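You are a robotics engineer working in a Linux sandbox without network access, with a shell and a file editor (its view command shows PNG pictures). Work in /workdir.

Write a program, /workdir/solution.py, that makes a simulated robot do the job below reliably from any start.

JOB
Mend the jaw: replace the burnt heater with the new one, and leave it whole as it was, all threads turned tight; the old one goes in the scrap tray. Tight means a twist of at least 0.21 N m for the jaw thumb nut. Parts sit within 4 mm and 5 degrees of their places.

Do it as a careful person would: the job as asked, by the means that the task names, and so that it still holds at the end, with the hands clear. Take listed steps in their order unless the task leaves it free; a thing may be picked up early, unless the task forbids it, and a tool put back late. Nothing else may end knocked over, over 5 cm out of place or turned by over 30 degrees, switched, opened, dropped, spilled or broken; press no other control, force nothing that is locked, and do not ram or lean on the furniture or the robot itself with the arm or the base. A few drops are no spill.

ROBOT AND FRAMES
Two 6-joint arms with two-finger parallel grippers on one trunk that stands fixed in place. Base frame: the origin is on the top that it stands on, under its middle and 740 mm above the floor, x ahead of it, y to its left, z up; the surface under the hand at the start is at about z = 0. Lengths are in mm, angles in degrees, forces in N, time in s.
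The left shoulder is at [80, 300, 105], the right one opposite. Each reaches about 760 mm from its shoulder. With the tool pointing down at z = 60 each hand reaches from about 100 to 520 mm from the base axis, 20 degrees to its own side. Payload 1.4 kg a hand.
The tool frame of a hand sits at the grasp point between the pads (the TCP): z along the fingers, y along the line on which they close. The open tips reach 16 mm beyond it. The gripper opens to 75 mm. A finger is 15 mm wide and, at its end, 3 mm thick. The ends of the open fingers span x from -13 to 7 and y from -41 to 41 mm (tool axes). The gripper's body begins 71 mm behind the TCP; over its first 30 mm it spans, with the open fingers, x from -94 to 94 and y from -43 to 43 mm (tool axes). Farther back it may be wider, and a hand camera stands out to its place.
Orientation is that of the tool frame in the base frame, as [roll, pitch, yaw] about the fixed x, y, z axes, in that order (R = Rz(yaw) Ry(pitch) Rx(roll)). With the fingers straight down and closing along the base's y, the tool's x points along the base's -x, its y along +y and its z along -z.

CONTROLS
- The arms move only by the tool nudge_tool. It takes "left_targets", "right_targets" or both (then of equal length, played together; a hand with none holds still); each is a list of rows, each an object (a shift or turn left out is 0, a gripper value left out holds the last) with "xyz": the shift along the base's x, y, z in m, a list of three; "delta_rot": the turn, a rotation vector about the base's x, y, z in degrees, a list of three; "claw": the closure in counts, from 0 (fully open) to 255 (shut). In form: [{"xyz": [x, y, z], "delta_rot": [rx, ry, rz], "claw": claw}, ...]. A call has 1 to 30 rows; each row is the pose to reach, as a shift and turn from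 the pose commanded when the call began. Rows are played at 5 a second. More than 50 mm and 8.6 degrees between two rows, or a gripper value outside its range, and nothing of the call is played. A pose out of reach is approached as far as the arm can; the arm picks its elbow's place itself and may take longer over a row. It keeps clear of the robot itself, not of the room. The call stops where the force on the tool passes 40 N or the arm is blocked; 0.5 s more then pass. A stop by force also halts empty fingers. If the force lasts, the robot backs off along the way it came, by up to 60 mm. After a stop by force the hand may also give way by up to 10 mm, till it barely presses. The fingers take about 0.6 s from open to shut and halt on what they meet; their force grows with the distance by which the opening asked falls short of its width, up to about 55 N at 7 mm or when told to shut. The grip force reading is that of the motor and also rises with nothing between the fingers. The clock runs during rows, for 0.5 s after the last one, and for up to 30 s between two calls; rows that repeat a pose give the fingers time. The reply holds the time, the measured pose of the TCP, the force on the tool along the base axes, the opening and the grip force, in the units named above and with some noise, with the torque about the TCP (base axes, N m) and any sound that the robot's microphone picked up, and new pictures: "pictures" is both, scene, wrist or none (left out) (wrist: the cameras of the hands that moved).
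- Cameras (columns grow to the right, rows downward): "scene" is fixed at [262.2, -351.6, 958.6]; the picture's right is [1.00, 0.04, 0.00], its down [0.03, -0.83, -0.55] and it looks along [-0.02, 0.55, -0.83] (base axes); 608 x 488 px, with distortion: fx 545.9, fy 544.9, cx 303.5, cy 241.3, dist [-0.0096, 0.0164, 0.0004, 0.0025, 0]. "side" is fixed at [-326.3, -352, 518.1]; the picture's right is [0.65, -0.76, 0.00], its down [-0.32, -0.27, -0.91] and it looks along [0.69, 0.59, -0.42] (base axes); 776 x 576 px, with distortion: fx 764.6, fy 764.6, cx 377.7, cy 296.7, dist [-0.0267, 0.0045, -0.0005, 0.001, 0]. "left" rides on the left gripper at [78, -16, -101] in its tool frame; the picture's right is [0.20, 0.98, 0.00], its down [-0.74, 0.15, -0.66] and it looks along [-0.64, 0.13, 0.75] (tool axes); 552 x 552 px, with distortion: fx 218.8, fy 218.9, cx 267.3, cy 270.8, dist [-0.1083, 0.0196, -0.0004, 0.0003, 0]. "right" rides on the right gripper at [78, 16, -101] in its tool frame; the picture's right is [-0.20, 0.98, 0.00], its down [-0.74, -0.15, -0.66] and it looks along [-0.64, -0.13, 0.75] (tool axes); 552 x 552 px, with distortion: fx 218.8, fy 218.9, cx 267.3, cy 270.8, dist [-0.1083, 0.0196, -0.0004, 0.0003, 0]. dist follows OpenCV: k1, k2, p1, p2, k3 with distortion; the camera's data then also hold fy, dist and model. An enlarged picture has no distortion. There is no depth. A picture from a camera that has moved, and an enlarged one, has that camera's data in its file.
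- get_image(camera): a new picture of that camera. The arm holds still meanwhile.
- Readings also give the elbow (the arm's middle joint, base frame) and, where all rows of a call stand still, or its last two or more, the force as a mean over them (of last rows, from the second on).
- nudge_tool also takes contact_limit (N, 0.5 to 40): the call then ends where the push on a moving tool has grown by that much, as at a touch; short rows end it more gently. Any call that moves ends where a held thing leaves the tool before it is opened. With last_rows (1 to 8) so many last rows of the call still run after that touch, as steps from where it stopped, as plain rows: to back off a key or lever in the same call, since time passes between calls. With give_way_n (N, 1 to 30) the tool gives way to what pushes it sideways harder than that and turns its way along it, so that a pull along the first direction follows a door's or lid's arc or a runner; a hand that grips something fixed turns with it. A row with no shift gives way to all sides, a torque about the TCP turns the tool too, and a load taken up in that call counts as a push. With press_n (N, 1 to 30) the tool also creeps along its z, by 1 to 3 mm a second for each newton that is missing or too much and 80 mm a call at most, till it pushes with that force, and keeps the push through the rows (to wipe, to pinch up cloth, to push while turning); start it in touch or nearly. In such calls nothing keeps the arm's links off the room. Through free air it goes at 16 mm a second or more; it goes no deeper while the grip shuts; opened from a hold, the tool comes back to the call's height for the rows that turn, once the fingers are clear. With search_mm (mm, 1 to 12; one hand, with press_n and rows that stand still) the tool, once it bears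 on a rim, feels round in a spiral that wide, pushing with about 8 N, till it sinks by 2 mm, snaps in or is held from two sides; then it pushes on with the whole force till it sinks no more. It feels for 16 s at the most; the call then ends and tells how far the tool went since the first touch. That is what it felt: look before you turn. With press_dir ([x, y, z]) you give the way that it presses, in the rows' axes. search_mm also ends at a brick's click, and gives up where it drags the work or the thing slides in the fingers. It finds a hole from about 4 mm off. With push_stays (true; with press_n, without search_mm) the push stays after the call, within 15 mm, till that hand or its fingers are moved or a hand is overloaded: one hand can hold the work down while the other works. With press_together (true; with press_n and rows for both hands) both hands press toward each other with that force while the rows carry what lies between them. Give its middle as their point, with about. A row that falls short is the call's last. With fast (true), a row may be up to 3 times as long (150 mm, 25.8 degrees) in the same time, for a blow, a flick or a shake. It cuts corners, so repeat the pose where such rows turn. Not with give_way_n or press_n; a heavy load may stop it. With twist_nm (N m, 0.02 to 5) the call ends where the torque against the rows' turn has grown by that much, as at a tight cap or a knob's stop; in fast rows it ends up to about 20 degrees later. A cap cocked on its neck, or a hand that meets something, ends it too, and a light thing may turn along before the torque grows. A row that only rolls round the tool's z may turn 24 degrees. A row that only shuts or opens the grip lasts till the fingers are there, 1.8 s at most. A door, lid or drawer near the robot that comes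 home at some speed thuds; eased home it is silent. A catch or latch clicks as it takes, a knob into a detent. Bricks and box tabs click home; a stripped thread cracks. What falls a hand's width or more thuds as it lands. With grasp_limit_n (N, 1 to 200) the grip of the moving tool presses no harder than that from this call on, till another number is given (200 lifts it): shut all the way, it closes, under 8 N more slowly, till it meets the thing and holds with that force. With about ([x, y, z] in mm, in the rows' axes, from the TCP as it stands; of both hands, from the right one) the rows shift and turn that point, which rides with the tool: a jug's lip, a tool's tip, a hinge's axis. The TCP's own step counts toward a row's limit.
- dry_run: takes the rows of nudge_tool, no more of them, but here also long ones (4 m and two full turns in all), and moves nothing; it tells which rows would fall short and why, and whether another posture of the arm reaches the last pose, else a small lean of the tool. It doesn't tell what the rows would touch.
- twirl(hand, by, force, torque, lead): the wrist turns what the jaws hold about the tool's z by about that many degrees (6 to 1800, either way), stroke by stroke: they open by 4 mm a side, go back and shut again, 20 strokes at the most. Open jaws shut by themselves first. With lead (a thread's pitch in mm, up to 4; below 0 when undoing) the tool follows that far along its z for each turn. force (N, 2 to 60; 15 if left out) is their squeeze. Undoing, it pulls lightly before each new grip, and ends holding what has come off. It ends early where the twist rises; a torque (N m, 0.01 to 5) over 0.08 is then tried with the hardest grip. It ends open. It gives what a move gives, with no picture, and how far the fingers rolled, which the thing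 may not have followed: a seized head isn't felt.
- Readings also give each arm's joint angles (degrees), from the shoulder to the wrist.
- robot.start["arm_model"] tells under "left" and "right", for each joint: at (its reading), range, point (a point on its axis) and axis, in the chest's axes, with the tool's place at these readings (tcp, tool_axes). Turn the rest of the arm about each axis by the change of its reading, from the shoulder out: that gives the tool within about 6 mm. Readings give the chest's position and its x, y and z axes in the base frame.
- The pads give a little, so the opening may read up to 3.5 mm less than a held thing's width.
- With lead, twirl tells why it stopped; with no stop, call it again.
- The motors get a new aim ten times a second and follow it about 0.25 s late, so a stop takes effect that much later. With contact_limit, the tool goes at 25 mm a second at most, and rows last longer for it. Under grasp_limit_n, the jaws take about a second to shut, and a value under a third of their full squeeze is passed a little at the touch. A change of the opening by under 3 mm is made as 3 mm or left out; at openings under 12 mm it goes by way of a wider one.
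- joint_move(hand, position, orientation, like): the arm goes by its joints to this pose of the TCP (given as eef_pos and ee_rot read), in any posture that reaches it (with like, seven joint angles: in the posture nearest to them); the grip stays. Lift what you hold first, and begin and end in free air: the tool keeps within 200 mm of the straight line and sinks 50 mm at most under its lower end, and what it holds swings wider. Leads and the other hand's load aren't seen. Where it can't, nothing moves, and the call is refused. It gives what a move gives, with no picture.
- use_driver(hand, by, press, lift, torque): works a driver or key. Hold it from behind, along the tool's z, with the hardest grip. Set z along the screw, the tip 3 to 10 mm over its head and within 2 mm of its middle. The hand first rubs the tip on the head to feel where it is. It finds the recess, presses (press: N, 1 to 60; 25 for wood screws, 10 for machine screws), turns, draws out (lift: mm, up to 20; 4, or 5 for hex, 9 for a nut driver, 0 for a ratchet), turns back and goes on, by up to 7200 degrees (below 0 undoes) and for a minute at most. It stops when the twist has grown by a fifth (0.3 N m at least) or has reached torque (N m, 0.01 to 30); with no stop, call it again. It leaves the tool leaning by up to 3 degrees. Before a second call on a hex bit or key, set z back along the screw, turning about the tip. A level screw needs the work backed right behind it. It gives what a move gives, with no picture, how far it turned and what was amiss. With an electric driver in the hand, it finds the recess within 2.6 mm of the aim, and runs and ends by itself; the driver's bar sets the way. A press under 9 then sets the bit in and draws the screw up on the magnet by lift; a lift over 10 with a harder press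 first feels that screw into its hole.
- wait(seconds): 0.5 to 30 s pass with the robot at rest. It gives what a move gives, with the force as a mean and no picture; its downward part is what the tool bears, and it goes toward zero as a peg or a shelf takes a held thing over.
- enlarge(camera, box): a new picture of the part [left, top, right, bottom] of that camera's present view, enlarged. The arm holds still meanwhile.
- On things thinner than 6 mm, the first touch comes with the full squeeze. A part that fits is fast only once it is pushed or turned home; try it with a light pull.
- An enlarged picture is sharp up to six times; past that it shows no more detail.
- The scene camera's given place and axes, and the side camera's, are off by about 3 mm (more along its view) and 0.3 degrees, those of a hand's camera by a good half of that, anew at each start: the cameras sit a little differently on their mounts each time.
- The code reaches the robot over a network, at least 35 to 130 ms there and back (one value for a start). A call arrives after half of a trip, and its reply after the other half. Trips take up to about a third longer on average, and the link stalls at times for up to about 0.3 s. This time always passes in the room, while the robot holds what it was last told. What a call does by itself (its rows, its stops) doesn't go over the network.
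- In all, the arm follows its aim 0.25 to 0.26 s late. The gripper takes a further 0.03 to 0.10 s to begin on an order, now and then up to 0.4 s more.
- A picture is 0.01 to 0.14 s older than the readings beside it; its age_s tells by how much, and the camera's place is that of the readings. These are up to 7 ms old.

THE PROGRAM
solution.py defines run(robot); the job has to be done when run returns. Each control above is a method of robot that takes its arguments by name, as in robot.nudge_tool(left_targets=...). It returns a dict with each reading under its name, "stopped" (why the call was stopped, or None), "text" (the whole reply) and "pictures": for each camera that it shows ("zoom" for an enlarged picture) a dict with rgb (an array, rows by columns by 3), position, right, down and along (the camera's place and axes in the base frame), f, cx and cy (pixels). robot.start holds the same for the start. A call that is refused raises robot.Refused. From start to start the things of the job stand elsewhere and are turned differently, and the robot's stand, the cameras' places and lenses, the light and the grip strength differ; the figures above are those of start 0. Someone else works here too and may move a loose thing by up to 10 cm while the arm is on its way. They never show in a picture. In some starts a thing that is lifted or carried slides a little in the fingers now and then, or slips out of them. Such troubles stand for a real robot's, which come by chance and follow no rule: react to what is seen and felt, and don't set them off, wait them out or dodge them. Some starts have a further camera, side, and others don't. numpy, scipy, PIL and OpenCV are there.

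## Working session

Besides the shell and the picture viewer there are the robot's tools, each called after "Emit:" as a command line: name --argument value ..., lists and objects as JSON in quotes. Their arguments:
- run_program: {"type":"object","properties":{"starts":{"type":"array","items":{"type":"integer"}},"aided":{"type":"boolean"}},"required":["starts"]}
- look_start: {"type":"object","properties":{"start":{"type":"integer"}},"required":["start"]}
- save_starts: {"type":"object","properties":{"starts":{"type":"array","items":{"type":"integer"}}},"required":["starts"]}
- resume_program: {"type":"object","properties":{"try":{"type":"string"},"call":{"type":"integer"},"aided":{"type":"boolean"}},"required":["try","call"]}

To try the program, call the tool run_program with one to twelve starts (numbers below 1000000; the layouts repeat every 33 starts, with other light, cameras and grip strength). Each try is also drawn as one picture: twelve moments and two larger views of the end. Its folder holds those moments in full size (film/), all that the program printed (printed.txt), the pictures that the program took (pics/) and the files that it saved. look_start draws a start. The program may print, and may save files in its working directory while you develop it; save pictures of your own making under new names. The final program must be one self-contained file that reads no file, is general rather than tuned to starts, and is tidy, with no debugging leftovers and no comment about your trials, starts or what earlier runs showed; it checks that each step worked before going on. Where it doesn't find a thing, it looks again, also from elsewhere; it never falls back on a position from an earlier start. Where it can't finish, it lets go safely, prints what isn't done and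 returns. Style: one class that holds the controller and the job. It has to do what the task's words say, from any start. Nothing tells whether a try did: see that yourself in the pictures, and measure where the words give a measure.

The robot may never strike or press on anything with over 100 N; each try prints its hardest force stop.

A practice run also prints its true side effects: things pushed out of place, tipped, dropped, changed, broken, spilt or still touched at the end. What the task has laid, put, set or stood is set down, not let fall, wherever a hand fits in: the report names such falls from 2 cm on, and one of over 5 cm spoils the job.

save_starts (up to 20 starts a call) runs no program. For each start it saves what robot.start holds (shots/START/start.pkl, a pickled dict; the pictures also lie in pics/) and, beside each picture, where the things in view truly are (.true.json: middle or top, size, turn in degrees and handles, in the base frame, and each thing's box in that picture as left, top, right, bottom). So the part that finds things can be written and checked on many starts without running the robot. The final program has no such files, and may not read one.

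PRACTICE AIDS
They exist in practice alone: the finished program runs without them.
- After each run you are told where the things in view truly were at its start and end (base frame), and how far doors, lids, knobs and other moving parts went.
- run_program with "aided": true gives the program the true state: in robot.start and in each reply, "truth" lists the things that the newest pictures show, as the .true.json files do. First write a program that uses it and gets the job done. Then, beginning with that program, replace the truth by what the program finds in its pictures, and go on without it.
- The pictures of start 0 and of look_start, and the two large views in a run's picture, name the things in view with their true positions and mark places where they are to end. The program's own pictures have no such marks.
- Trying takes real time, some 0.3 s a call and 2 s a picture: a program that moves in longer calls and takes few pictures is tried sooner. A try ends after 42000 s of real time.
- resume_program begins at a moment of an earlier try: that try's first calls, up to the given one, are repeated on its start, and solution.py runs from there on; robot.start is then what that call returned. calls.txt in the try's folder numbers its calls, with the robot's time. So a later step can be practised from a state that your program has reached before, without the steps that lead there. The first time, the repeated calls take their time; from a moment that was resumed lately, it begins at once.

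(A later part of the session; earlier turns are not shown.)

```bash
cd /workdir && for s in 0 1 11; do echo "#### $s"; grep "^==\|INJ\|TRUTH\|found\|PRINT" runs/025_start$s/trace.txt | sed 's/ew heater[^;]*;//; s/; thumb.*//; s/PRINT the bar slipped from the fingers/slip/' | uniq | tr '\n' ' ' | sed 's/==/\n/g; s/  */ /g' | cut -c1-260; echo; done
```

```text
#### 0
 < found J[ 9. -2. 49.] yaw 0 slant 0 TRUTH clamp bar [-1. -1. 65.] y-0 t0 < found J[246. -16. 20.] yaw -0 slant 1 TRUTH clamp bar [-1. -1. 65.] y-0 t0 < found J[-264. -9. 16.] yaw 2 slant 0 
 1 take_off first nut 
 2 take_off second nut 
 3 take_off bar INJECT bar 4 of 22 
 4 close bar INJECT bar 20 of 34 slip TRUTH clamp bar [ 2. -73. 45.] y-90 t27 < found J[ 4. -70. 42.] yaw -90 slant 27 
 5 take_off bar INJECT bar 14 of 36 slip TRUTH clamp bar [ 2. -75. 44.] y-90 t26 < found J[ 3. -72. 41.] yaw -90 slant 26 slip TRUTH clamp bar [ -44. -117. 15.] y-93 t0 < found J[ -43. -117. 11.] yaw -93 slant 0 
 6 close bar INJECT bar 18 of 52 slip TRUTH clamp bar [-126. -111. 15.] y-81 t0 < found J[-121. -107. 13.] yaw -81 slant 1 
 7 take_off bar INJECT bar 32 of 35 slip TRUTH clamp bar [ 0. -152. 15.] y-92 t0 < found J[ 2. -152. 11.] yaw -92 slant 0 
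 8 close bar INJECT bar 1 of 18 slip TRUTH clamp bar [-1. 10. 69.] y-90 t11 < found J[-2. 9. 58.] yaw 91 slant 13 
 9 take_off bar INJECT bar 10 of 22 slip TRUTH clamp bar [-4. 9. 69.] y-36 t11 < found J[-4. 10. 65.] yaw -36 slant 11 
 10 close bar INJECT bar 20 of 39 slip TRUTH clamp bar [ -5. -101. 39.] y-91 t21 < found J[ -6. -95. 29.] yaw -91 slant 23 
 11 take_off bar INJECT bar 30 of 35 slip TRUTH clamp bar [ -0. -144. 15.] y-91 t0 < found J[ 1. -143. 11.] yaw -91 slant 0 
 12 close bar INJECT bar 15 of 34 slip TRUTH clamp bar [ 4. -105. 33.] y-93 t16 < found J[ 5. -104. 30.] yaw -93 slant 16 
 13 take_off bar INJECT bar 4 of 35 slip TRUTH clamp bar [ 2. -79. 43.] y-92 t25 < found J[ 3. -77. 41.] yaw -92 slant 25 
 14 close bar INJECT bar 9 of 18 slip TRUTH clamp bar [ -0. -22. 67.] y-48 t11 < found J[ 1. -19. 63.] yaw 132 slant 11 
 15 take_off bar INJECT bar 0 of 22 slip TRUTH clamp bar [ 10. -89. 41.] y-92 t23 < found J[ 11. -87. 38.] yaw -92 slant 23 
 16 close bar INJECT bar 44 of 52 slip TRUTH clamp bar [-16. -61. 54.] y-83 t34 < found J[-16. -59. 52.] yaw -83 slant 34 PRINT all done 

#### 1
 < found J[ 9. -2. 49.] yaw 0 slant 0 TRUTH clamp bar [ 5. -1. 65.] y-0 t0 < found J[249. -21. 21.] yaw -0 slant 1 TRUTH clamp bar [ 5. -1. 65.] y-0 t0 < found J[-265. -14. 16.] yaw 2 slant 0 
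 1 take_off first nut 
 2 take_off second nut 
 3 take_off bar INJECT bar 0 of 22 slip 
 4 close bar INJECT bar 3 of 36 slip TRUTH clamp bar [ 7. -152. 15.] y-90 t0 < found J[ 3. -151. 11.] yaw -90 slant 1 
 5 take_off bar INJECT bar 31 of 35 slip TRUTH clamp bar [ 5. -147. 15.] y-90 t0 < found J[ 1. -147. 10.] yaw 90 slant 1 
 6 close bar INJECT bar 13 of 35 slip TRUTH clamp bar [ 6. -111. 19.] y-81 t3 < found J[ 2. -109. 16.] yaw 99 slant 1 
 7 take_off bar INJECT bar 27 of 35 slip TRUTH clamp bar [ -6. -132. 15.] y-88 t0 < found J[ -11. -131. 11.] yaw 93 slant 1 
 8 close bar INJECT bar 10 of 18 slip TRUTH clamp bar [ 7. -5. 70.] y-41 t11 < found J[ 3. -4. 66.] yaw 139 slant 12 
 9 take_off bar INJECT bar 5 of 22 slip TRUTH clamp bar [-1. 6. 69.] y-24 t11 < found J[-6. 7. 66.] yaw 156 slant 11 
 10 close bar INJECT bar 2 of 38 slip TRUTH clamp bar [ 35. -162. 15.] y-90 t0 < found J[ 30. -161. 11.] yaw 90 slant 0 
 11 take_off bar INJECT bar 10 of 35 slip TRUTH clamp bar [ 0. -82. 43.] y-96 t24 < found J[ -4. -79. 40.] yaw 84 slant 24 
 12 close bar INJECT bar 44 of 50 slip TRUTH clamp bar [ 4. -98. 39.] y-66 t22 < found J[ -1. -95. 35.] yaw -66 slant 21 
 13 take_off bar INJECT bar 9 of 36 slip TRUTH clamp bar [ 0. -75. 44.] y-89 t27 < found J[ -4. -72. 42.] yaw 91 slant 27 
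 14 close bar INJECT bar 12 of 18 slip TRUTH clamp bar [ 4. -10. 69.] y-32 t11 < found J[-0. -8. 67.] yaw 148 slant 1 
 15 take_off bar INJECT bar 7 of 22 slip TRUTH clamp bar [ 2. 3. 70.] y-21 t11 < found J[ 3. 1. 68.] yaw -21 slant 12 
 16 close bar INJECT bar 27 of 39 slip TRUTH clamp bar [ 26. -82. 44.] y112 t24 < found J[ 21. -79. 41.] yaw 112 slant 24 PRINT all done 

#### 11
 < found J[ 9. -2. 49.] yaw 0 slant 0 TRUTH clamp bar [-1. 3. 65.] y0 t0 < found J[243. -15. 21.] yaw -0 slant 0 TRUTH clamp bar [-1. 3. 65.] y0 t0 < found J[-268. -8. 15.] yaw -178 slant 1 
 1 take_off first nut 
 2 take_off second nut 
 3 take_off bar INJECT bar 16 of 22 slip TRUTH clamp bar [ 1. 15. 68.] y-64 t11 < found J[ 2. 12. 63.] yaw 116 slant 12 
 4 close bar INJECT bar 18 of 39 slip TRUTH clamp bar [ 27. -106. 19.] y-91 t3 < found J[ 28. -109. 17.] yaw -91 slant 2 
 5 take_off bar INJECT bar 7 of 35 slip TRUTH clamp bar [ -4. -71. 44.] y-89 t27 < found J[ -3. -72. 41.] yaw 90 slant 26 
 6 close bar INJECT bar 40 of 52 slip TRUTH clamp bar [-41. -82. 47.] y-85 t29 < found J[-40. -84. 45.] yaw 95 slant 29 slip TRUTH clamp bar [-138. -93. 15.] y-97 t0 < found J[-137. -96. 12.] yaw -96 slant 0 
 7 take_off bar slip INJECT bar 18 of 22 slip TRUTH clamp bar [-4. 21. 67.] y-72 t11 < found J[-4. 14. 54.] yaw 109 slant 22 
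 8 close bar slip TRUTH clamp bar [ 25. -117. 15.] y-91 t0 < found J[ 26. -120. 11.] yaw 89 slant 1 PRINT the bar is not where it was TRUTH clamp bar [ 6. -169. 15.] y-93 t0 < found J[ 8. -172. 12.] yaw 87 slant 1 INJECT bar 23 of 39 slip TRUTH clamp bar [ 6. 
 9 take_off bar INJECT bar 17 of 22 slip TRUTH clamp bar [-3. 17. 68.] y-70 t11 < found J[-2. 15. 62.] yaw 110 slant 10 
 10 close bar INJECT bar 22 of 38 slip TRUTH clamp bar [ 10. -93. 39.] y-91 t22 < found J[ 12. -94. 35.] yaw 89 slant 22 
 11 take_off bar INJECT bar 23 of 35 slip TRUTH clamp bar [ 0. -116. 15.] y-94 t0 < found J[ 1. -116. 11.] yaw -94 slant 0 
 12 close bar INJECT bar 22 of 50 slip TRUTH clamp bar [-113. -116. 15.] y-92 t0 < found J[-112. -119. 12.] yaw -91 slant 1 
 13 take_off bar INJECT bar 16 of 36 slip TRUTH clamp bar [ 4. -83. 42.] y-81 t23 < found J[ 6. -84. 37.] yaw 99 slant 24 
 14 close bar INJECT bar 9 of 18 slip TRUTH clamp bar [-1. -1. 70.] y-38 t11 < found J[-0. -4. 60.] yaw 142 slant 11 
 15 take_off bar INJECT bar 17 of 22 slip TRUTH clamp bar [-5. 18. 68.] y-68 t11 < found J[-4. 15. 62.] yaw 112 slant 11 
 16 close bar INJECT bar 33 of 39 slip TRUTH clamp bar [ -2. -81. 42.] y-88 t24 < found J[ -1. -83. 39.] yaw 92 slant 24 slip TRUTH clamp bar [-56. -73. 49.] y-100 t32 < found J[-54. -74. 47.] yaw 80 slant 32 PRINT all done 
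```

```bash
cd /workdir && ls && ls src dev runs | head -120 && wc -l src/*.py && cat mk
```

```text
dev
exp
mk
old
pics
runs
shots
solution.py
src
start0
tools
view
dev:
brief.sh
e1.py
e2.py
e3.py
e4.py
e5.py
e6.py
e7.py
ed.py
fits.py
harness.py
heights.py
lib.py
s_all.py
s_drop.py
s_loop.py
s_mount.py
s_noise.py
s_nut1.py
s_rollrule.py
s_tight.py
s_wait.py
stats.py
t1.py
t2.py
t3.py
t_heater.py
t_home.py
t_rest.py
t_scan.py
t_scan2.py
t_scan3.py
t_scan4.py
t_tray.py

runs:
002_start1
004_start0
005_start1
006_start1
007_start1
008_start1
009_start1
010_start1
011_start1
012_start1
013_start1
014_start1
015_start1
016_start1
017_start1
018_start1
019_start0
019_start2
019_start3
020_start0
020_start2
020_start6
021_start1
022_start10
022_start11
022_start12
022_start13
022_start14
022_start3
022_start4
022_start5
022_start6
022_start7
022_start8
022_start9
023_start12
023_start14
023_start15
023_start17
023_start18
023_start19
023_start20
023_start21
023_start22
023_start23
023_start4
023_start9
024_start0
024_start11
024_start5
025_start0
025_start1
025_start11
025_start2
025_start4
025_start5

src:
1_geom.py
2_shapes.py
3_things.py
4_vision.py
5_arm.py
6_job.py
  100 src/1_geom.py
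  132 src/2_shapes.py
  130 src/3_things.py
  235 src/4_vision.py
   76 src/5_arm.py
  690 src/6_job.py
 1363 total
#!/usr/bin/env python3
"""mk final | mk SCRIPT [RUN STEP [LAST]]"""
import sys,glob,pickle,base64,zlib,os
src=''.join(open(f).read() for f in sorted(glob.glob('/workdir/src/[1-9]_*.py')))
a=sys.argv[1:]
if a[0]!='final':
    state=None; calls=0; first=0; last=int(a[3]) if len(a)>3 else 99
    if len(a)>1 and a[1]!='-':
        d=glob.glob(f'/workdir/runs/{a[1]}*')[0]; first=a[2]
        calls,st=pickle.load(open(f'{d}/ckpt_{first}.pkl','rb')); state=base64.b64encode(zlib.compress(pickle.dumps(st))).decode()
        print('resume',d[9:],'call',calls); first=int(first) if first.isdigit() else 0
    traced='calibrate_eye choose_grasp best_of travel pick set_down insert let_go hold_over lower straddle unscrew find seek tighten park fetch recover'.split()
    src+=f'\n\nSTATE={state!r}\nCALLS0={calls}\nFIRST,LAST={first},{last}\nTRACED={traced}\n'+open('/workdir/dev/harness.py').read()+open(f'/workdir/dev/s_{a[0]}.py').read()
open('/workdir/solution.py','w').write(src); compile(src,'solution.py','exec'); os.system('date')
```

```bash
cd /workdir && cat src/1_*.py src/2_*.py
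```

```text
"""Replaces the burnt heater of a crimp jaw, with the arm that stands nearest to it.

Things are found by their colours and then measured by fitting their edges to enlarged pictures. The jaw is
bolted down and serves as the landmark from which the error of the arm's readings is learnt.
Poses are 4 x 4 matrices in the base frame; lengths are in mm and angles in degrees.
"""
import itertools
import math
from collections import namedtuple
from functools import reduce
from operator import itemgetter
from types import SimpleNamespace

import cv2
import numpy as np
from scipy.ndimage import maximum_filter1d
from scipy.spatial import ConvexHull
from scipy.spatial.transform import Rotation

# ------------------------------------------------------------------------------------------------ poses

UP = np.array([0.0, 0.0, 1.0])


def pose(xyz=(0, 0, 0), turn=(0, 0, 0)):
    """The pose with this origin, turned by this rotation vector."""
    out = np.eye(4)
    out[:3, :3] = cv2.Rodrigues(np.radians(np.asarray(turn, float)))[0]
    out[:3, 3] = xyz
    return out


def framed(origin, axes):
    """The pose with this origin and these x, y and z axes."""
    return pose(origin, Rotation.from_matrix(np.transpose(axes)).as_rotvec(degrees=True))


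def inv(T):
    out = np.eye(4)
    out[:3, :3] = T[:3, :3].T
    out[:3, 3] = -T[:3, :3].T @ T[:3, 3]
    return out


def apply(T, points):
    return np.asarray(points, float) @ T[:3, :3].T + T[:3, 3]


def raised(T, by):
    return pose(by * UP) @ T


def backed(T, by):
    """A hand's pose drawn back upward, as steeply as it can without its pads moving sideways."""
    way = UP - T[2, 1] * T[:3, 1]
    return pose(by * way / norm(way)) @ T


def gap(A, B):
    """The shift and the rotation vector, as six numbers, that lead from pose A to pose B."""
    return np.r_[B[:3, 3] - A[:3, 3], Rotation.from_matrix(B[:3, :3] @ A[:3, :3].T).as_rotvec(degrees=True)]


def stepped(T, step):
    """The pose that this shift and rotation vector lead to."""
    out = pose(turn=step[3:]) @ T
    out[:3, 3] = T[:3, 3] + step[:3]
    return out


def norm(v):
    return float(np.linalg.norm(v))


def wrap(angle):
    return (angle + 180) % 360 - 180


def bearing(v):
    return math.degrees(math.atan2(v[1], v[0]))


def slant(a, b=UP):
    """The angle between two unit vectors."""
    return math.degrees(math.acos(np.clip(np.dot(a, b), -1, 1)))


def levelled(T, z=0):
    return pose((*T[:2, 3], z), (bearing(T[:, 1]) - 90) * UP)


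def cheapest(options, further):
    """Of these pairs of a cost and an option, the best one once a further cost is added; else inf and None."""
    best = math.inf, None
    for cost, option in sorted(options, key=itemgetter(0)):
        if cost < best[0]:
            best = min(best, (cost + further(option), option), key=itemgetter(0))
    return best


# ------------------------------------------------------------------------------------------------ shapes

# A row of edges holds a point, the edge's direction, the two faces that meet there, whether they meet in a crease,
# how much the edge counts and the length that the point stands for. A solid is convex: its planes and a ball round it.
Shape = namedtuple('Shape', 'edges solids')
NOTHING = Shape(np.zeros((0, 15)), [])


def union(*shapes):
    return Shape(np.vstack([shape.edges for shape in (NOTHING, *shapes)]), sum((shape.solids for shape in shapes), []))


def placed(shape, T):
    rows, back = shape.edges.copy(), inv(T)
    rows[:, :3] = apply(T, rows[:, :3])
    rows[:, 3:12] = (rows[:, 3:12].reshape(-1, 3) @ T[:3, :3].T).reshape(-1, 9)
    return Shape(rows, [(planes @ back, apply(T, middle), size) for planes, middle, size in shape.solids])


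def edges_of(shape):
    """The edges that count, without the solids."""
    return Shape(shape.edges[shape.edges[:, 13] > 0], [])


def edge(a, b, face1, face2, crease, weight):
    length = norm(b - a)
    count = int(length / (1.5 if weight else 8) + 0.77) or 1
    points = a + np.outer((np.arange(count) + 0.5) / count, b - a)
    common = np.r_[(b - a) / length, face1, face2, crease, weight, length / count]
    return Shape(np.hstack([points, np.tile(common, (count, 1))]), [])


def solid(corners):
    middle = corners.mean(axis=0)
    planes = np.unique(ConvexHull(corners).equations.round(4), axis=0)
    return Shape(NOTHING.edges, [(planes, middle, np.linalg.norm(corners - middle, axis=1).max())])


def circle(centre, radius, count=28):
    angles = np.arange(count) * 2 * math.pi / count
    return np.asarray(centre, float) + radius * 1.004 * np.c_[np.cos(angles), np.sin(angles)]


def rectangle(x, y):
    return np.array([(x[0], y[0]), (x[1], y[0]), (x[1], y[1]), (x[0], y[1])], float)


def rounded(half, radius):
    """A rectangle about the origin with round corners."""
    arc = circle((0, 0), radius, 16)
    return np.array([arc[(4 * k + i) % 16] + np.multiply(signs, np.subtract(half, radius))
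                     for k, signs in enumerate(((1, 1), (-1, 1), (-1, -1), (1, -1))) for i in range(5)])


def prism(section, axis, ends, weight=1.0, rims=(1, 1), creases=True):
    """A convex, anticlockwise section drawn out along an axis."""
    frame = np.roll(np.eye(3), -(axis + 1), axis=0)
    rings = [np.c_[section, np.full(len(section), end)] @ frame for end in ends]
    sides = np.cross(np.roll(rings[0], -1, axis=0) - rings[0], frame[2])
    sides /= np.linalg.norm(sides, axis=1)[:, None]
    parts = [solid(np.vstack(rings))]
    for i in range(len(section)):
        parts.append(edge(rings[0][i], rings[1][i], sides[i - 1], sides[i], creases, weight))
        parts += [edge(ring[i - 1], ring[i], sides[i - 1], sign * frame[2], True, weight * rim)
                  for ring, sign, rim in zip(rings, (-1, 1), rims)]
    return union(*parts)


def box(x, y, z, **how):
    return prism(rectangle(x, y), 2, z, **how)


def rod(centre, radius, axis, ends, **how):
    return prism(circle(centre, radius), axis, ends, creases=False, **how)


def taper(near, far, weight):
    """The solid between two four-cornered sections; only its outline shows."""
    sides = np.cross(np.roll(far, -1, axis=0) - near, far - np.roll(near, -1, axis=0))
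    outward = np.sign((sides * (near - (near + far).mean(axis=0) / 2)).sum(1))
    sides *= (outward / np.linalg.norm(sides, axis=1))[:, None]
    return union(solid(np.vstack([near, far])),
                 *(edge(near[i], far[i], sides[i - 1], sides[i], False, weight) for i in range(4)))


def mark(outline, z, weight=1.0, facing=UP):
    """An outline drawn on a level face."""
    corners = np.c_[outline, np.full(len(outline), z)]
    return union(*(edge(a, b, facing, facing, True, weight) for a, b in zip(corners, np.roll(corners, 1, axis=0))))


def free_run(shape, points, ends):
    """How far each point gets on the straight way to its end before it is in the shape; inf if it never is."""
    run = np.full(len(points), np.inf)
    distance = np.linalg.norm(ends - points, axis=1)
    rays = (ends - points) / distance[:, None]
    for planes, middle, size in shape.solids:
        aside = ((middle - points) ** 2).sum(1) - ((middle - points) * rays).sum(1) ** 2
        near = np.flatnonzero(aside < size ** 2)
        rate = rays[near] @ planes[:, :3].T + 1e-12
        reach = -(points[near] @ planes[:, :3].T + planes[:, 3] + 0.05) / rate
        enter = np.where(rate < 0, reach, 0).max(axis=1)
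        hit = enter < np.minimum(np.where(rate > 0, reach, np.inf).min(axis=1), distance[near])
        run[near] = np.minimum(run[near], np.where(hit, enter, np.inf))
    return run


def hidden_by(shape, points, eye):
    """Which of these points lie in or behind the shape, seen from the eye."""
    return free_run(shape, points, eye) < np.inf


def middle_of(shape):
    return shape.edges[:, :3].mean(axis=0)


def grounded(shape, turn):
    """The pose in which a shape, turned so, touches the table with its middle over the origin."""
    T = pose(turn=turn)
    return pose((*-apply(T, middle_of(shape))[:2], -apply(T, shape.edges[:, :3])[:, 2].min())) @ T


def clearance(first, second, enough=40):
    """About how far two shapes are apart, up to enough; below zero they overlap."""
    for one, other in ((first, second), (second, first)):
        points = one.edges[::3, :3]
        for planes, middle, size in other.solids:
            near = points[((points - middle) ** 2).sum(1) < (size + max(enough, 0)) ** 2]
            enough = (near @ planes[:, :3].T + planes[:, 3]).max(axis=1).min(initial=enough)
    return enough
```

```bash
cd /workdir && cat src/3_*.py src/4_*.py
```

```text
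# ------------------------------------------------------------------------------------------------ the things

PAD = np.array([0.0, 0.0, 9.0])  # the place between the finger tips that takes hold of a thing, in the tool's axes
STUDS = {'first nut': (45, 20), 'second nut': (-45, -20)}
GROOVE_Z, BAR_Z, NUT_Z, STUD_TOP = 49.3, 50, 64, 73
PITCH = 1.25


def finger(side):
    levels = ((13.7, -4.7, 0, 2.5), (-1.7, -18.6, 0, 5.3), (-14.8, -30.2, 0.9, 7.8), (-52.3, -64.2, 3.2, 23.9),
              (-72, -70, 4, 25))
    sections = [np.array([(x, side * y, z) for x, y in rectangle((back, 6.6), (inner, outer))])
                for z, back, inner, outer in levels]
    return union(*map(taper, sections, sections[1:], (1, 1, 1, 0)))


FINGERS = {side: finger(side) for side in (-1, 1)}
WRIST = union(box((-94, 14), (-55, 55), (-100, -68), weight=0), box((-110, 5), (-45, 45), (-220, -100), weight=0))
CAMERA = box((60, 105), (-35, 35), (-135, -88), weight=0)


def hand_shape(opening):
    """The fingers and the wrist, in the tool's axes."""
    return union(WRIST, *(placed(shape, pose((0, side * opening / 2, 0))) for side, shape in FINGERS.items()))


def hand_pose(point, yaw, lean=0):
    """The hand with its pads at this point, facing that way, its fingers pointing down or leaning ahead."""
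    return pose(point, yaw * UP) @ pose(turn=(0, 180 - lean, 0)) @ pose(-PAD)


def centred(T):
    """A part's pose in the tool's axes, once the flat pads have drawn it to their middle and squared it up."""
    y, z = np.array([0, math.copysign(1, T[1, 1]), 0]), T[:3, 2] * (1, 0, 1)
    return framed(T[:3, 3] * (1, 0, 1), [np.cross(y, z) / norm(z), y, z / norm(z)])


def lattice(xs, ys, z):
    return np.array([(x, y, z) for x in xs for y in ys], float)


def spots(colour, xs, ys, z):
    return colour, lattice(xs, ys, z)


def ring(colour, outline, z):
    return colour, np.c_[outline, np.full(len(outline), z)]


def ground(outline):
    return [ring('table', outline, 0)]


# A kind of thing has its shape, patches of colour that tell it from others, a border round it where the table
# shows, and the ways in which it may lie on the table. One that may lean on others has feet, and tilts to be tried.
# Where less than the share faint of its outline is seen, it is not there.
Kind = namedtuple('Kind', 'shape patches border ways feet tilts faint',
                  defaults=[(pose(), pose(turn=180 * UP)), np.zeros((1, 3)), [(0, 0, 0)], 0.44])

JAW = Kind(
    union(box((-99.9, 99.9), (-44.9, 44.9), (0, 6.9), rims=(0.3, 1)),
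          *(mark(circle((x, y), 7.5), 9.25) for x in (-89, 89) for y in (-34, 34)),
          mark(rectangle((-30.2, 30.2), (-45, -35.5)), 8),
          box((-74.9, 74.9), (-30, 30), (16, 38.2), rims=(1, 0)),
          box((-74.9, 74.9), (-34.1, -30), (17, 38.7), weight=0.4),
          *(edges_of(box(xs, (-30, 30), (38.2, 49.3), rims=(0.2, 1))) for xs in ((-74.9, -15.1), (15.1, 74.9))),
          *(box(xs, ys, (38.2, 49.3), weight=0) for xs in ((-74.9, -15.1), (15.1, 74.9))
            for ys in ((-30, -6.7), (6.7, 30))), box((-74.9, -57.5), (-30, 30), (38.2, 49.3), weight=0),
          *(box(xs, (-7, 7), (38.2, 42.7), weight=0) for xs in ((-58, -15.1), (15.1, 74.9))),
          *(rod(stud, 3.85, 2, (49.3, STUD_TOP), rims=(0.3, 0.5)) for stud in STUDS.values())),
    [spots('blue', (-90, 90), (-18, 0, 18), 7), spots('blue', (-65, -45, 45, 65), (-40, 40), 7)],
    ground(rounded((114, 59), 45)))

BAR = Kind(
    union(box((-70, 70), (-29, 29), (0, 14)), box((-17.5, 17.5), (-6.2, 6.2), (14, 29), weight=0.3),
          *(mark(circle(stud, 4.6), 14, weight=0.5) for stud in STUDS.values())),
    [spots('pale', (-60, -30, 0, 30, 60), (-20, 0, 20), 14)], ground(rounded((84, 44), 25)), [pose()],
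    lattice(np.linspace(-68, 68, 18), np.linspace(-27, 27, 8), 0),
    lattice(sorted(range(-36, 37, 12), key=abs), sorted(range(-48, 49, 12), key=abs), 0), 0.5)

NUT_SHAPE = union(rod((0, 0), 13.7, 2, (19, 29.5)), rod((0, 0), 7.75, 2, (0, 19)),
                  mark(circle((0, 0), 4.25), 29.5), mark(circle((0, 0), 4.25), 0, facing=-UP))
ON_SIDE, TOPPLING = 72.6, 108  # a nut's tilt when it lies on its side, and one from which it falls on its side
NUT = Kind(NUT_SHAPE, [ring('brass', circle((0, 0), 8, 10), 25)], ground(circle((0, 0), 30, 12)),
           [pose(), grounded(NUT_SHAPE, (0, 180, 0)),
            *(pose(turn=yaw * UP) @ grounded(NUT_SHAPE, (0, ON_SIDE, 0)) for yaw in range(0, 360, 24))])

HEATER = union(rod((0, 0), 6.05, 0, (-56.3, 76.6)), rod((0, 0), 9.4, 0, (76.6, 96.7)), rod((0, 0), 2.2, 0, (96.7, 106)))
LYING = (ground(rounded((100, 20), 15) + (25, 0)), [pose(turn=yaw * UP) @ pose((-20, 0, 7)) for yaw in (0, 180)],
         lattice(range(-76, 77, 4), (0,), 0), lattice((0,), sorted(range(-36, 37, 6), key=abs), 0), 0.33)
OLD_HEATER = Kind(HEATER, [spots('dark', range(-50, 95, 10), (0,), 0)], *LYING)
NEW_HEATER = Kind(HEATER, [spots('pale', range(-50, 75, 20), (0,), 3), spots('pale', (83, 92), (-4, 4), 5)], *LYING)

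REST = Kind(
    union(box((-73.7, 73.7), (-27.3, 27.3), (0, 5), rims=(0.3, 1)),
          mark(circle((63.5, -18), 7.06), 7.3), mark(circle((-63.5, 18), 7.06), 7.3),
          mark(rectangle((-34.4, 35), (-25, -13.65)), 5.9),
          *(box(xs, ys, (5, 27.2), weight=0.3) for xs in ((-48.7, -39.1), (49.75, 59))
            for ys in ((-11.3, -4.65), (9.65, 16.3))),
          *(box(xs, (-5, 10), (5, 18.5), weight=0) for xs in ((-48.7, -39.1), (49.75, 59)))),
    [spots('blue', range(-45, 70, 18), (21,), 5), spots('blue', (-67, -55, -43, 45), (-20,), 5),
     spots('pale', (-28, -10, 10, 28), (-19,), 6)], ground(rounded((90, 42), 35)))
ON_REST = pose((-8, 1.5, 25))

TRAY = Kind(
    union(edges_of(prism(rounded((105, 55), 12), 2, (0, 35), creases=False)),
          box((-100, 100), (-50, 50), (0.5, 4), weight=0),
          *(box((-98, 98), ys, (0.5, 34.5), weight=0) for ys in ((-54, -50), (50, 54))),
          *(box(xs, (-48, 48), (0.5, 34.5), weight=0) for xs in ((-104, -100), (100, 104)))),
    [spots('red', range(-99, 100, 33), (-49, 0, 49), z) for z in (4, 32)], [])

# the room behind the jaw that is kept clear of, because the leaflet stands there
LEAFLET = Kind(union(prism(np.array([(80, 0), (400, 0), (400, 265), (175, 265)], float), 0, (-400, 400), weight=0),
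                     box((-400, 400), (90, 400), (0, 80), weight=0)), [], [])

KINDS = {'jaw': JAW, 'bar': BAR, 'first nut': NUT, 'second nut': NUT, 'burnt heater': OLD_HEATER,
         'new heater': NEW_HEATER, 'rest': REST, 'tray': TRAY, 'leaflet': LEAFLET}

CLOSED_JAW = Kind(
    union(JAW.shape, placed(BAR.shape, pose(BAR_Z * UP)), placed(HEATER, pose(GROOVE_Z * UP)),
          *(placed(NUT.shape, pose((*stud, NUT_Z))) for stud in STUDS.values())),
    JAW.patches + [spots('pale', (-60, -20, 20, 60), (-12, 12), NUT_Z)]
    + [ring('brass', circle(stud, 8, 5), NUT_Z + 29) for stud in STUDS.values()], JAW.border)
FULL_REST = REST._replace(shape=union(REST.shape, placed(HEATER, ON_REST)))

# the robot's own trunk and the feet of its arms
TRUNK = union(rod((0, 0), 52, 2, (0, 90), weight=0), rod((0, 0), 28, 2, (90, 400), weight=0),
              *(rod((60, y), 50, 2, (0, 140), weight=0) for y in (-300, 300)))


# ------------------------------------------------------------------------------------------------ pictures

# support is the share of the visible outline that lies on edges in the picture, length how much of it shows,
# and firm the inverse covariance of the shift and turn in the shape's own axes.
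Fit = namedtuple('Fit', 'pose support length firm')
CELL = 4  # the mesh, in mm, on which places are tried


def picture_of(data, camera):
    """A picture with its lens and the pose of its camera."""
    rgb = np.ascontiguousarray(data['rgb'][:, :, :3])
    return SimpleNamespace(rgb=rgb, tones=tones_of(rgb), pose=camera, size=np.array(rgb.shape[1::-1]),
                           focal=np.array([data['f'], data.get('fy', data['f'])], float),
                           centre=np.array([data['cx'], data['cy']], float), dist=data.get('dist', (0,) * 5))


def camera_of(data):
    return framed(data['position'], [data[axis] for axis in ('right', 'down', 'along')])


def tones_of(rgb):
    return np.log(cv2.GaussianBlur(rgb.astype(np.float32), (0, 0), 0.7) + 50)


def shrunk(picture, factor):
    size = np.round(picture.size / factor).astype(int)
    rgb, scale = cv2.resize(picture.rgb, tuple(size), interpolation=cv2.INTER_AREA), size / picture.size
    return SimpleNamespace(rgb=rgb, tones=tones_of(rgb), pose=picture.pose, size=size, focal=picture.focal * scale,
                           centre=(picture.centre + 0.5) * scale - 0.5, dist=picture.dist)


def project(picture, points):
    """The pixels of points in the base frame; what is behind the camera lands far outside."""
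    points = apply(inv(picture.pose), points)
    flat = points[..., :2] / np.maximum(points[..., 2:], 1e-3)
    x, y = flat[..., 0], flat[..., 1]
    k1, k2, p1, p2, k3 = picture.dist
    r2 = np.minimum(x * x + y * y, 6)
    skew = np.stack([2 * p1 * x * y + p2 * (r2 + 2 * x * x), p1 * (r2 + 2 * y * y) + 2 * p2 * x * y], axis=-1)
    bent = flat * (1 + r2 * (k1 + r2 * (k2 + r2 * k3)))[..., None] + np.clip(skew, -0.1, 0.1)
    return np.clip(bent * picture.focal + picture.centre, -1e4, 1e4)


def inside(picture, pixels, margin=3):
    return ((pixels > margin) & (pixels < picture.size - 1 - margin)).all(axis=-1)


def sample(image, pixels, border=cv2.BORDER_REPLICATE):
    return cv2.remap(image, pixels.astype(np.float32), None, cv2.INTER_LINEAR, borderMode=border)


def colours_of(picture):
    """For each named colour a map: 1 where it shows, 0 where it is too dark to tell, else negative."""
    hue, saturation, value = cv2.split(cv2.cvtColor(cv2.GaussianBlur(picture.rgb, (0, 0), 0.6), cv2.COLOR_RGB2HSV))
    dark = value < 45
    shown = {'table': (hue > 55) & (hue < 96) & (saturation > 55) & (value > 30),
             'blue': (hue > 96) & (hue < 128) & (saturation > 90) & (value > 30),
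             'red': ((hue < 7) | (hue > 170)) & (saturation > 140) & ~dark,
             'brass': (hue > 7) & (hue < 56) & (saturation > np.where(hue < 33, 145, 190)) & (value > 22),
             'pale': (saturation < 85) & (value > 95),
             'dark': (value < 70) & ((hue < 45) | (hue > 110) | (value < 25))}
    return {name: np.where(mask, 1, np.where(dark, 0, -0.5)).astype(np.float32) for name, mask in shown.items()}


def resting(relief, rim, feet, turns):
    """For a thing turned in one of these ways over each inner cell of a relief: the lowest way, and its height."""
    side = len(relief) - 2 * rim
    heights = np.array([reduce(np.maximum, (relief[i:i + side, j:j + side] - drop for i, j, drop in cells))
                        for cells in (np.round(apply(turn, feet) / (CELL, CELL, 1)).astype(np.int16) + np.int16(
                            [rim, rim, 0]) for turn in turns)])
    return heights.argmin(axis=0), heights.min(axis=0)


def scan(picture, kind, things, middle, reach, count=4):
    """Where round middle a thing's colours match best, as it would rest on the table or on the things, with scores."""
    patches = [(colour, apply(kind.ways[0], points)) for colour, points in kind.patches + kind.border]
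    rim = int(max(np.abs(points[:, :2]).max() for _, points in patches) * 1.5 / CELL) + 1
    line = np.arange(-(reach // CELL) - rim, reach // CELL + rim + 1) * CELL
    space = np.stack(np.meshgrid(line + middle[0], line + middle[1], np.arange(0, 144, CELL), indexing='ij'), axis=-1)
    table = space[:, :, 0].reshape(-1, 3)
    relief = np.maximum(300 - free_run(things, table + 300 * UP, table), 0).reshape(len(line), -1).astype(np.int16)
    colours, pixels = colours_of(picture), project(picture, space).reshape(len(line), -1, 2)
    shown = {colour: sample(cv2.blur(colours[colour], (3, 3)), pixels, cv2.BORDER_CONSTANT).reshape(space.shape[:3])
             for colour, _ in patches}
    if 'table' in shown:  # next to other things, any colour but the thing's own will do for its border
        crowded = cv2.dilate(np.uint8((relief > 0) & (relief < 70)), np.ones((15, 15))) > 0
        shown['table'][crowded] = np.maximum(shown['table'], -shown[patches[0][0]])[crowded]
    cells, tried = np.mgrid[rim:len(line) - rim, rim:len(line) - rim], []
    turns = np.array([[pose(turn=yaw * UP) @ pose(turn=tilt) for tilt in kind.tilts] for yaw in range(0, 360, 6)])
    for turned in turns:
        tilt, height = resting(relief, rim, kind.feet, turned)
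        start = np.ravel_multi_index((*cells, np.minimum(height + CELL // 2, 76) // CELL), space.shape[:3])
        score = np.float32(-2) * (height > 76)
        for colour, points in patches:
            offsets = np.round(np.einsum('tij,pj->pti', turned[:, :3, :3], points) / CELL).astype(int)
            for offset in offsets @ (space[0, :, :, 0].size, space.shape[2], 1):
                score += shown[colour].take(start + offset[tilt]) / (len(points) * len(patches))
        tried.append((score, tilt, height))
    scores, tilts, heights = map(np.array, zip(*tried))
    best = scores.max(axis=0)
    for _ in range(count):
        i, j = np.unravel_index(best.argmax(), best.shape)
        k = scores[:, i, j].argmax()
        yield best[i, j], pose(space[i + rim, j + rim, 0] + heights[k, i, j] * UP) @ turns[k, tilts[k, i, j]]
        cv2.circle(best, (int(j), int(i)), max(rim // 4, 5), -1, -1)


def likeness(picture, patches, T, others):
    """The share of the patches in view that have their colour, or are too dark to tell."""
    colours, seen = colours_of(picture), []
    for colour, points in patches:
        points = apply(T, points)
        pixels = project(picture, points)
        pixels = pixels[inside(picture, pixels) & ~hidden_by(others, points, picture.pose[:3, 3])].astype(int)
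        seen += list(colours[colour][pixels[:, 1], pixels[:, 0]])
    return float(np.mean(np.array(seen) >= 0)) if seen else 1.0


def outline(picture, shape, T, others):
    """The edge points that show: where they are on the shape, their pixels, directions across, and weights."""
    eye, rows = apply(inv(T), picture.pose[:3, 3]), shape.edges
    front1, front2 = (((eye - rows[:, :3]) * rows[:, k:k + 3]).sum(1) > 0 for k in (6, 9))
    rows = rows[((front1 != front2) | (front1 & (rows[:, 12] > 0))) & (rows[:, 13] > 0)]
    rows = rows[inside(picture, project(picture, apply(T, rows[:, :3])))]
    rows = rows[~hidden_by(others, apply(T, rows[:, :3]), picture.pose[:3, 3])]
    rows = rows[~hidden_by(shape, rows[:, :3], eye)]
    pixels = project(picture, apply(T, rows[:, :3]))
    along = project(picture, apply(T, rows[:, :3] + rows[:, 3:6] * rows[:, 14:])) - pixels
    length = np.linalg.norm(along, axis=1) + 1e-9
    return rows[:, :3], pixels, along[:, ::-1] * (1, -1) / length[:, None], rows[:, 13] * np.minimum(length, 6) / 4


def colour_steps(picture, pixels, across, reach):
    """Offsets and strengths of the steps in colour on short lines across an outline."""
    offsets = np.arange(-reach - 2, reach + 3)
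    lines = pixels[:, None] + offsets[None, :, None] * across[:, None]
    profile = sum(sample(picture.tones, lines + k * across[:, None, ::-1] * (1, -1)) for k in (-1.5, 0, 1.5)) / 3
    slope = np.linalg.norm(profile[:, 2:] - profile[:, :-2], axis=2)
    before, here, after = slope[:, :-2], slope[:, 1:-1], slope[:, 2:]
    peak = (here >= before) & (here > after)
    exact = offsets[2:-2] + np.where(peak, 0.5 * (before - after) / np.minimum(before - 2 * here + after, -1e-9), 0)
    return exact, np.where(peak, here ** 2 / (here ** 2 + 0.15 ** 2), 0)


def ridges_of(picture):
    """For each of eight directions, a blurred map of the edges that face that way."""
    smooth = cv2.GaussianBlur(picture.tones, (0, 0), 0.8)
    dx, dy = (cv2.Sobel(smooth, cv2.CV_32F, *order, scale=0.25) for order in ((1, 0), (0, 1)))
    xx, yy, xy = (dx * dx).sum(2), (dy * dy).sum(2), (dx * dy).sum(2)
    strength = (xx + yy) / (cv2.GaussianBlur(xx + yy, (0, 0), 2.5) * 2 + 0.12 ** 2)
    angle = np.arctan2(2 * xy, xx - yy)
    ridges = np.array([cv2.GaussianBlur(strength * np.exp(4 * (np.cos(angle - k * math.pi / 4) - 1)), (0, 0), 1.6)
                       for k in range(8)])
    return ridges - 0.6 * ridges.mean(axis=0)


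def refine(picture, shape, T, guess, spread, others, widths=(4, 3, 2, 1.4, 1, 1)):
    """Draws a shape from pose T onto the nearest edges; spread is how far from guess it may be, in its own axes."""
    middle, spread = pose(middle_of(shape)), np.asarray(spread, float)
    for width in widths:
        points, pixels, across, weight = outline(picture, shape, T, others)
        if len(points) < 8:
            return Fit(T, 0.0, 0.0, np.diag(spread ** -2))
        offset, strength = colour_steps(picture, pixels, across, int(3 * width + 1))
        nudged = (T @ middle @ pose(*np.split(step, 2)) @ inv(middle) for step in np.eye(6) / 100)
        slopes = np.stack([((project(picture, apply(U, points)) - pixels) * across).sum(1) * 100 for U in nudged], 1)
        away, step, rows = gap(np.eye(4), inv(guess @ middle) @ T @ middle), np.zeros(6), np.arange(len(points))
        for _ in range(6):
            match = strength * np.exp(-0.5 * ((offset - (slopes @ step)[:, None]) / width) ** 2)
            best = match.argmax(axis=1)
            trust = weight * match[rows, best] / (4 * width ** 2)
            firm = slopes.T @ (slopes * trust[:, None]) + np.diag(spread ** -2)
            step = np.linalg.solve(firm, slopes.T @ (trust * offset[rows, best]) - away / spread ** 2)
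        T = T @ middle @ pose(*np.split(step, 2)) @ inv(middle)
    return Fit(T, float(weight @ match[rows, best] / weight.sum()), weight.sum(), firm)


def merit(fit):
    return fit.support * fit.length ** 0.4


def fit_shape(picture, shape, guess, slack, spread, others=NOTHING):
    """Slides a shape's outline over the picture by up to slack mm, and refines the best places."""
    eye, middle = picture.pose[:3, 3], apply(guess, middle_of(shape))
    view = (middle - eye) / norm(middle - eye)
    per_mm = picture.focal[0] / max((middle - eye) @ picture.pose[:3, 2], 30)
    coarse = shrunk(picture, np.clip(slack * per_mm / 16, 1, 3))
    per_mm *= coarse.size[0] / picture.size[0]
    reach = int(slack * per_mm) + 2
    points, _, across, weight = (part[::len(part) // 350 + 1] for part in outline(coarse, shape, guess, others))
    ridges = np.pad(ridges_of(coarse), ((0, 0), (2 * reach,) * 2, (2 * reach,) * 2))
    ways = np.round(np.arctan2(across[:, 1], across[:, 0]) * 8 / math.pi).astype(int) % 8
    places = []
    for turn, depth in itertools.product((0, -3, 3) if slack > 9 else (0,), (0, -0.5, 0.5) if len(points) else ()):
        trial = pose(middle + view * depth * slack, view * turn) @ pose(-middle) @ guess
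        corners = np.clip(project(coarse, apply(trial, points)).round().astype(int) + reach,
                          0, coarse.size + 2 * reach - 1)
        score = sum(w * ridges[k, v:v + 2 * reach + 1, u:u + 2 * reach + 1]
                    for (u, v), k, w in zip(corners, ways, weight))
        tops = sorted(np.argwhere(score == cv2.dilate(score, np.ones((7, 7)))), key=lambda top: -score[tuple(top)])
        places += [(score[v, u], pose(picture.pose[:3, :2] @ (u - reach, v - reach) / per_mm) @ trial)
                   for v, u in tops[:2]]
    starts = [guess] + [trial for _, trial in sorted(places, key=lambda place: -place[0])[:3]]
    fits = [refine(coarse, shape, T, guess, spread, others, (3, 2, 1.4, 1)) for T in starts]
    return max((refine(picture, shape, fit.pose, guess, spread, others, (2.5, 1.6, 1, 1))
                for fit in fits if merit(fit) >= 0.85 * max(map(merit, fits))), key=merit)


def fit_lying(picture, shape, place, ways, slack, spread, others):
    """The best fit of a shape that lies at a place in one of these ways; spread is in the axes of the place."""
    fits = ((fit_shape(picture, placed(shape, way), place, slack, spread, others), way) for way in ways)
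    return max((fit._replace(pose=fit.pose @ way) for fit, way in fits), key=merit)


def convincing(picture, kind, fit, others, share):
    """Whether a fitted thing has its edges and colours in the picture, and this share of it is in sight."""
    points = apply(fit.pose, kind.shape.edges[::4, :3])
    shows = inside(picture, project(picture, points)) & ~hidden_by(others, points, picture.pose[:3, 3])
    return fit.support > kind.faint and shows.mean() > share and likeness(picture, kind.patches, fit.pose, others) > 0.6


def zoom_box(picture, shape, T, slack):
    """The part of a picture that holds the shape and some room round it, or None if it is out of view."""
    points = apply(T, shape.edges[::4, :3])
    pixels = project(picture, points)
    keep = inside(picture, pixels)
    if keep.mean() < 0.25:
        return None
    per_mm = picture.focal[0] / np.linalg.norm(points[keep] - picture.pose[:3, 3], axis=1)[:, None]
    low, high = (pixels[keep] - slack * per_mm - 4).min(axis=0), (pixels[keep] + slack * per_mm + 4).max(axis=0)
    half = np.minimum(max((high - low).max() / 2, 60 * per_mm.mean(), 45), picture.size / 2)
    middle = np.clip((low + high) / 2, half, picture.size - half)
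    return [int(side) for side in (*(middle - half), *(middle + half))]
```

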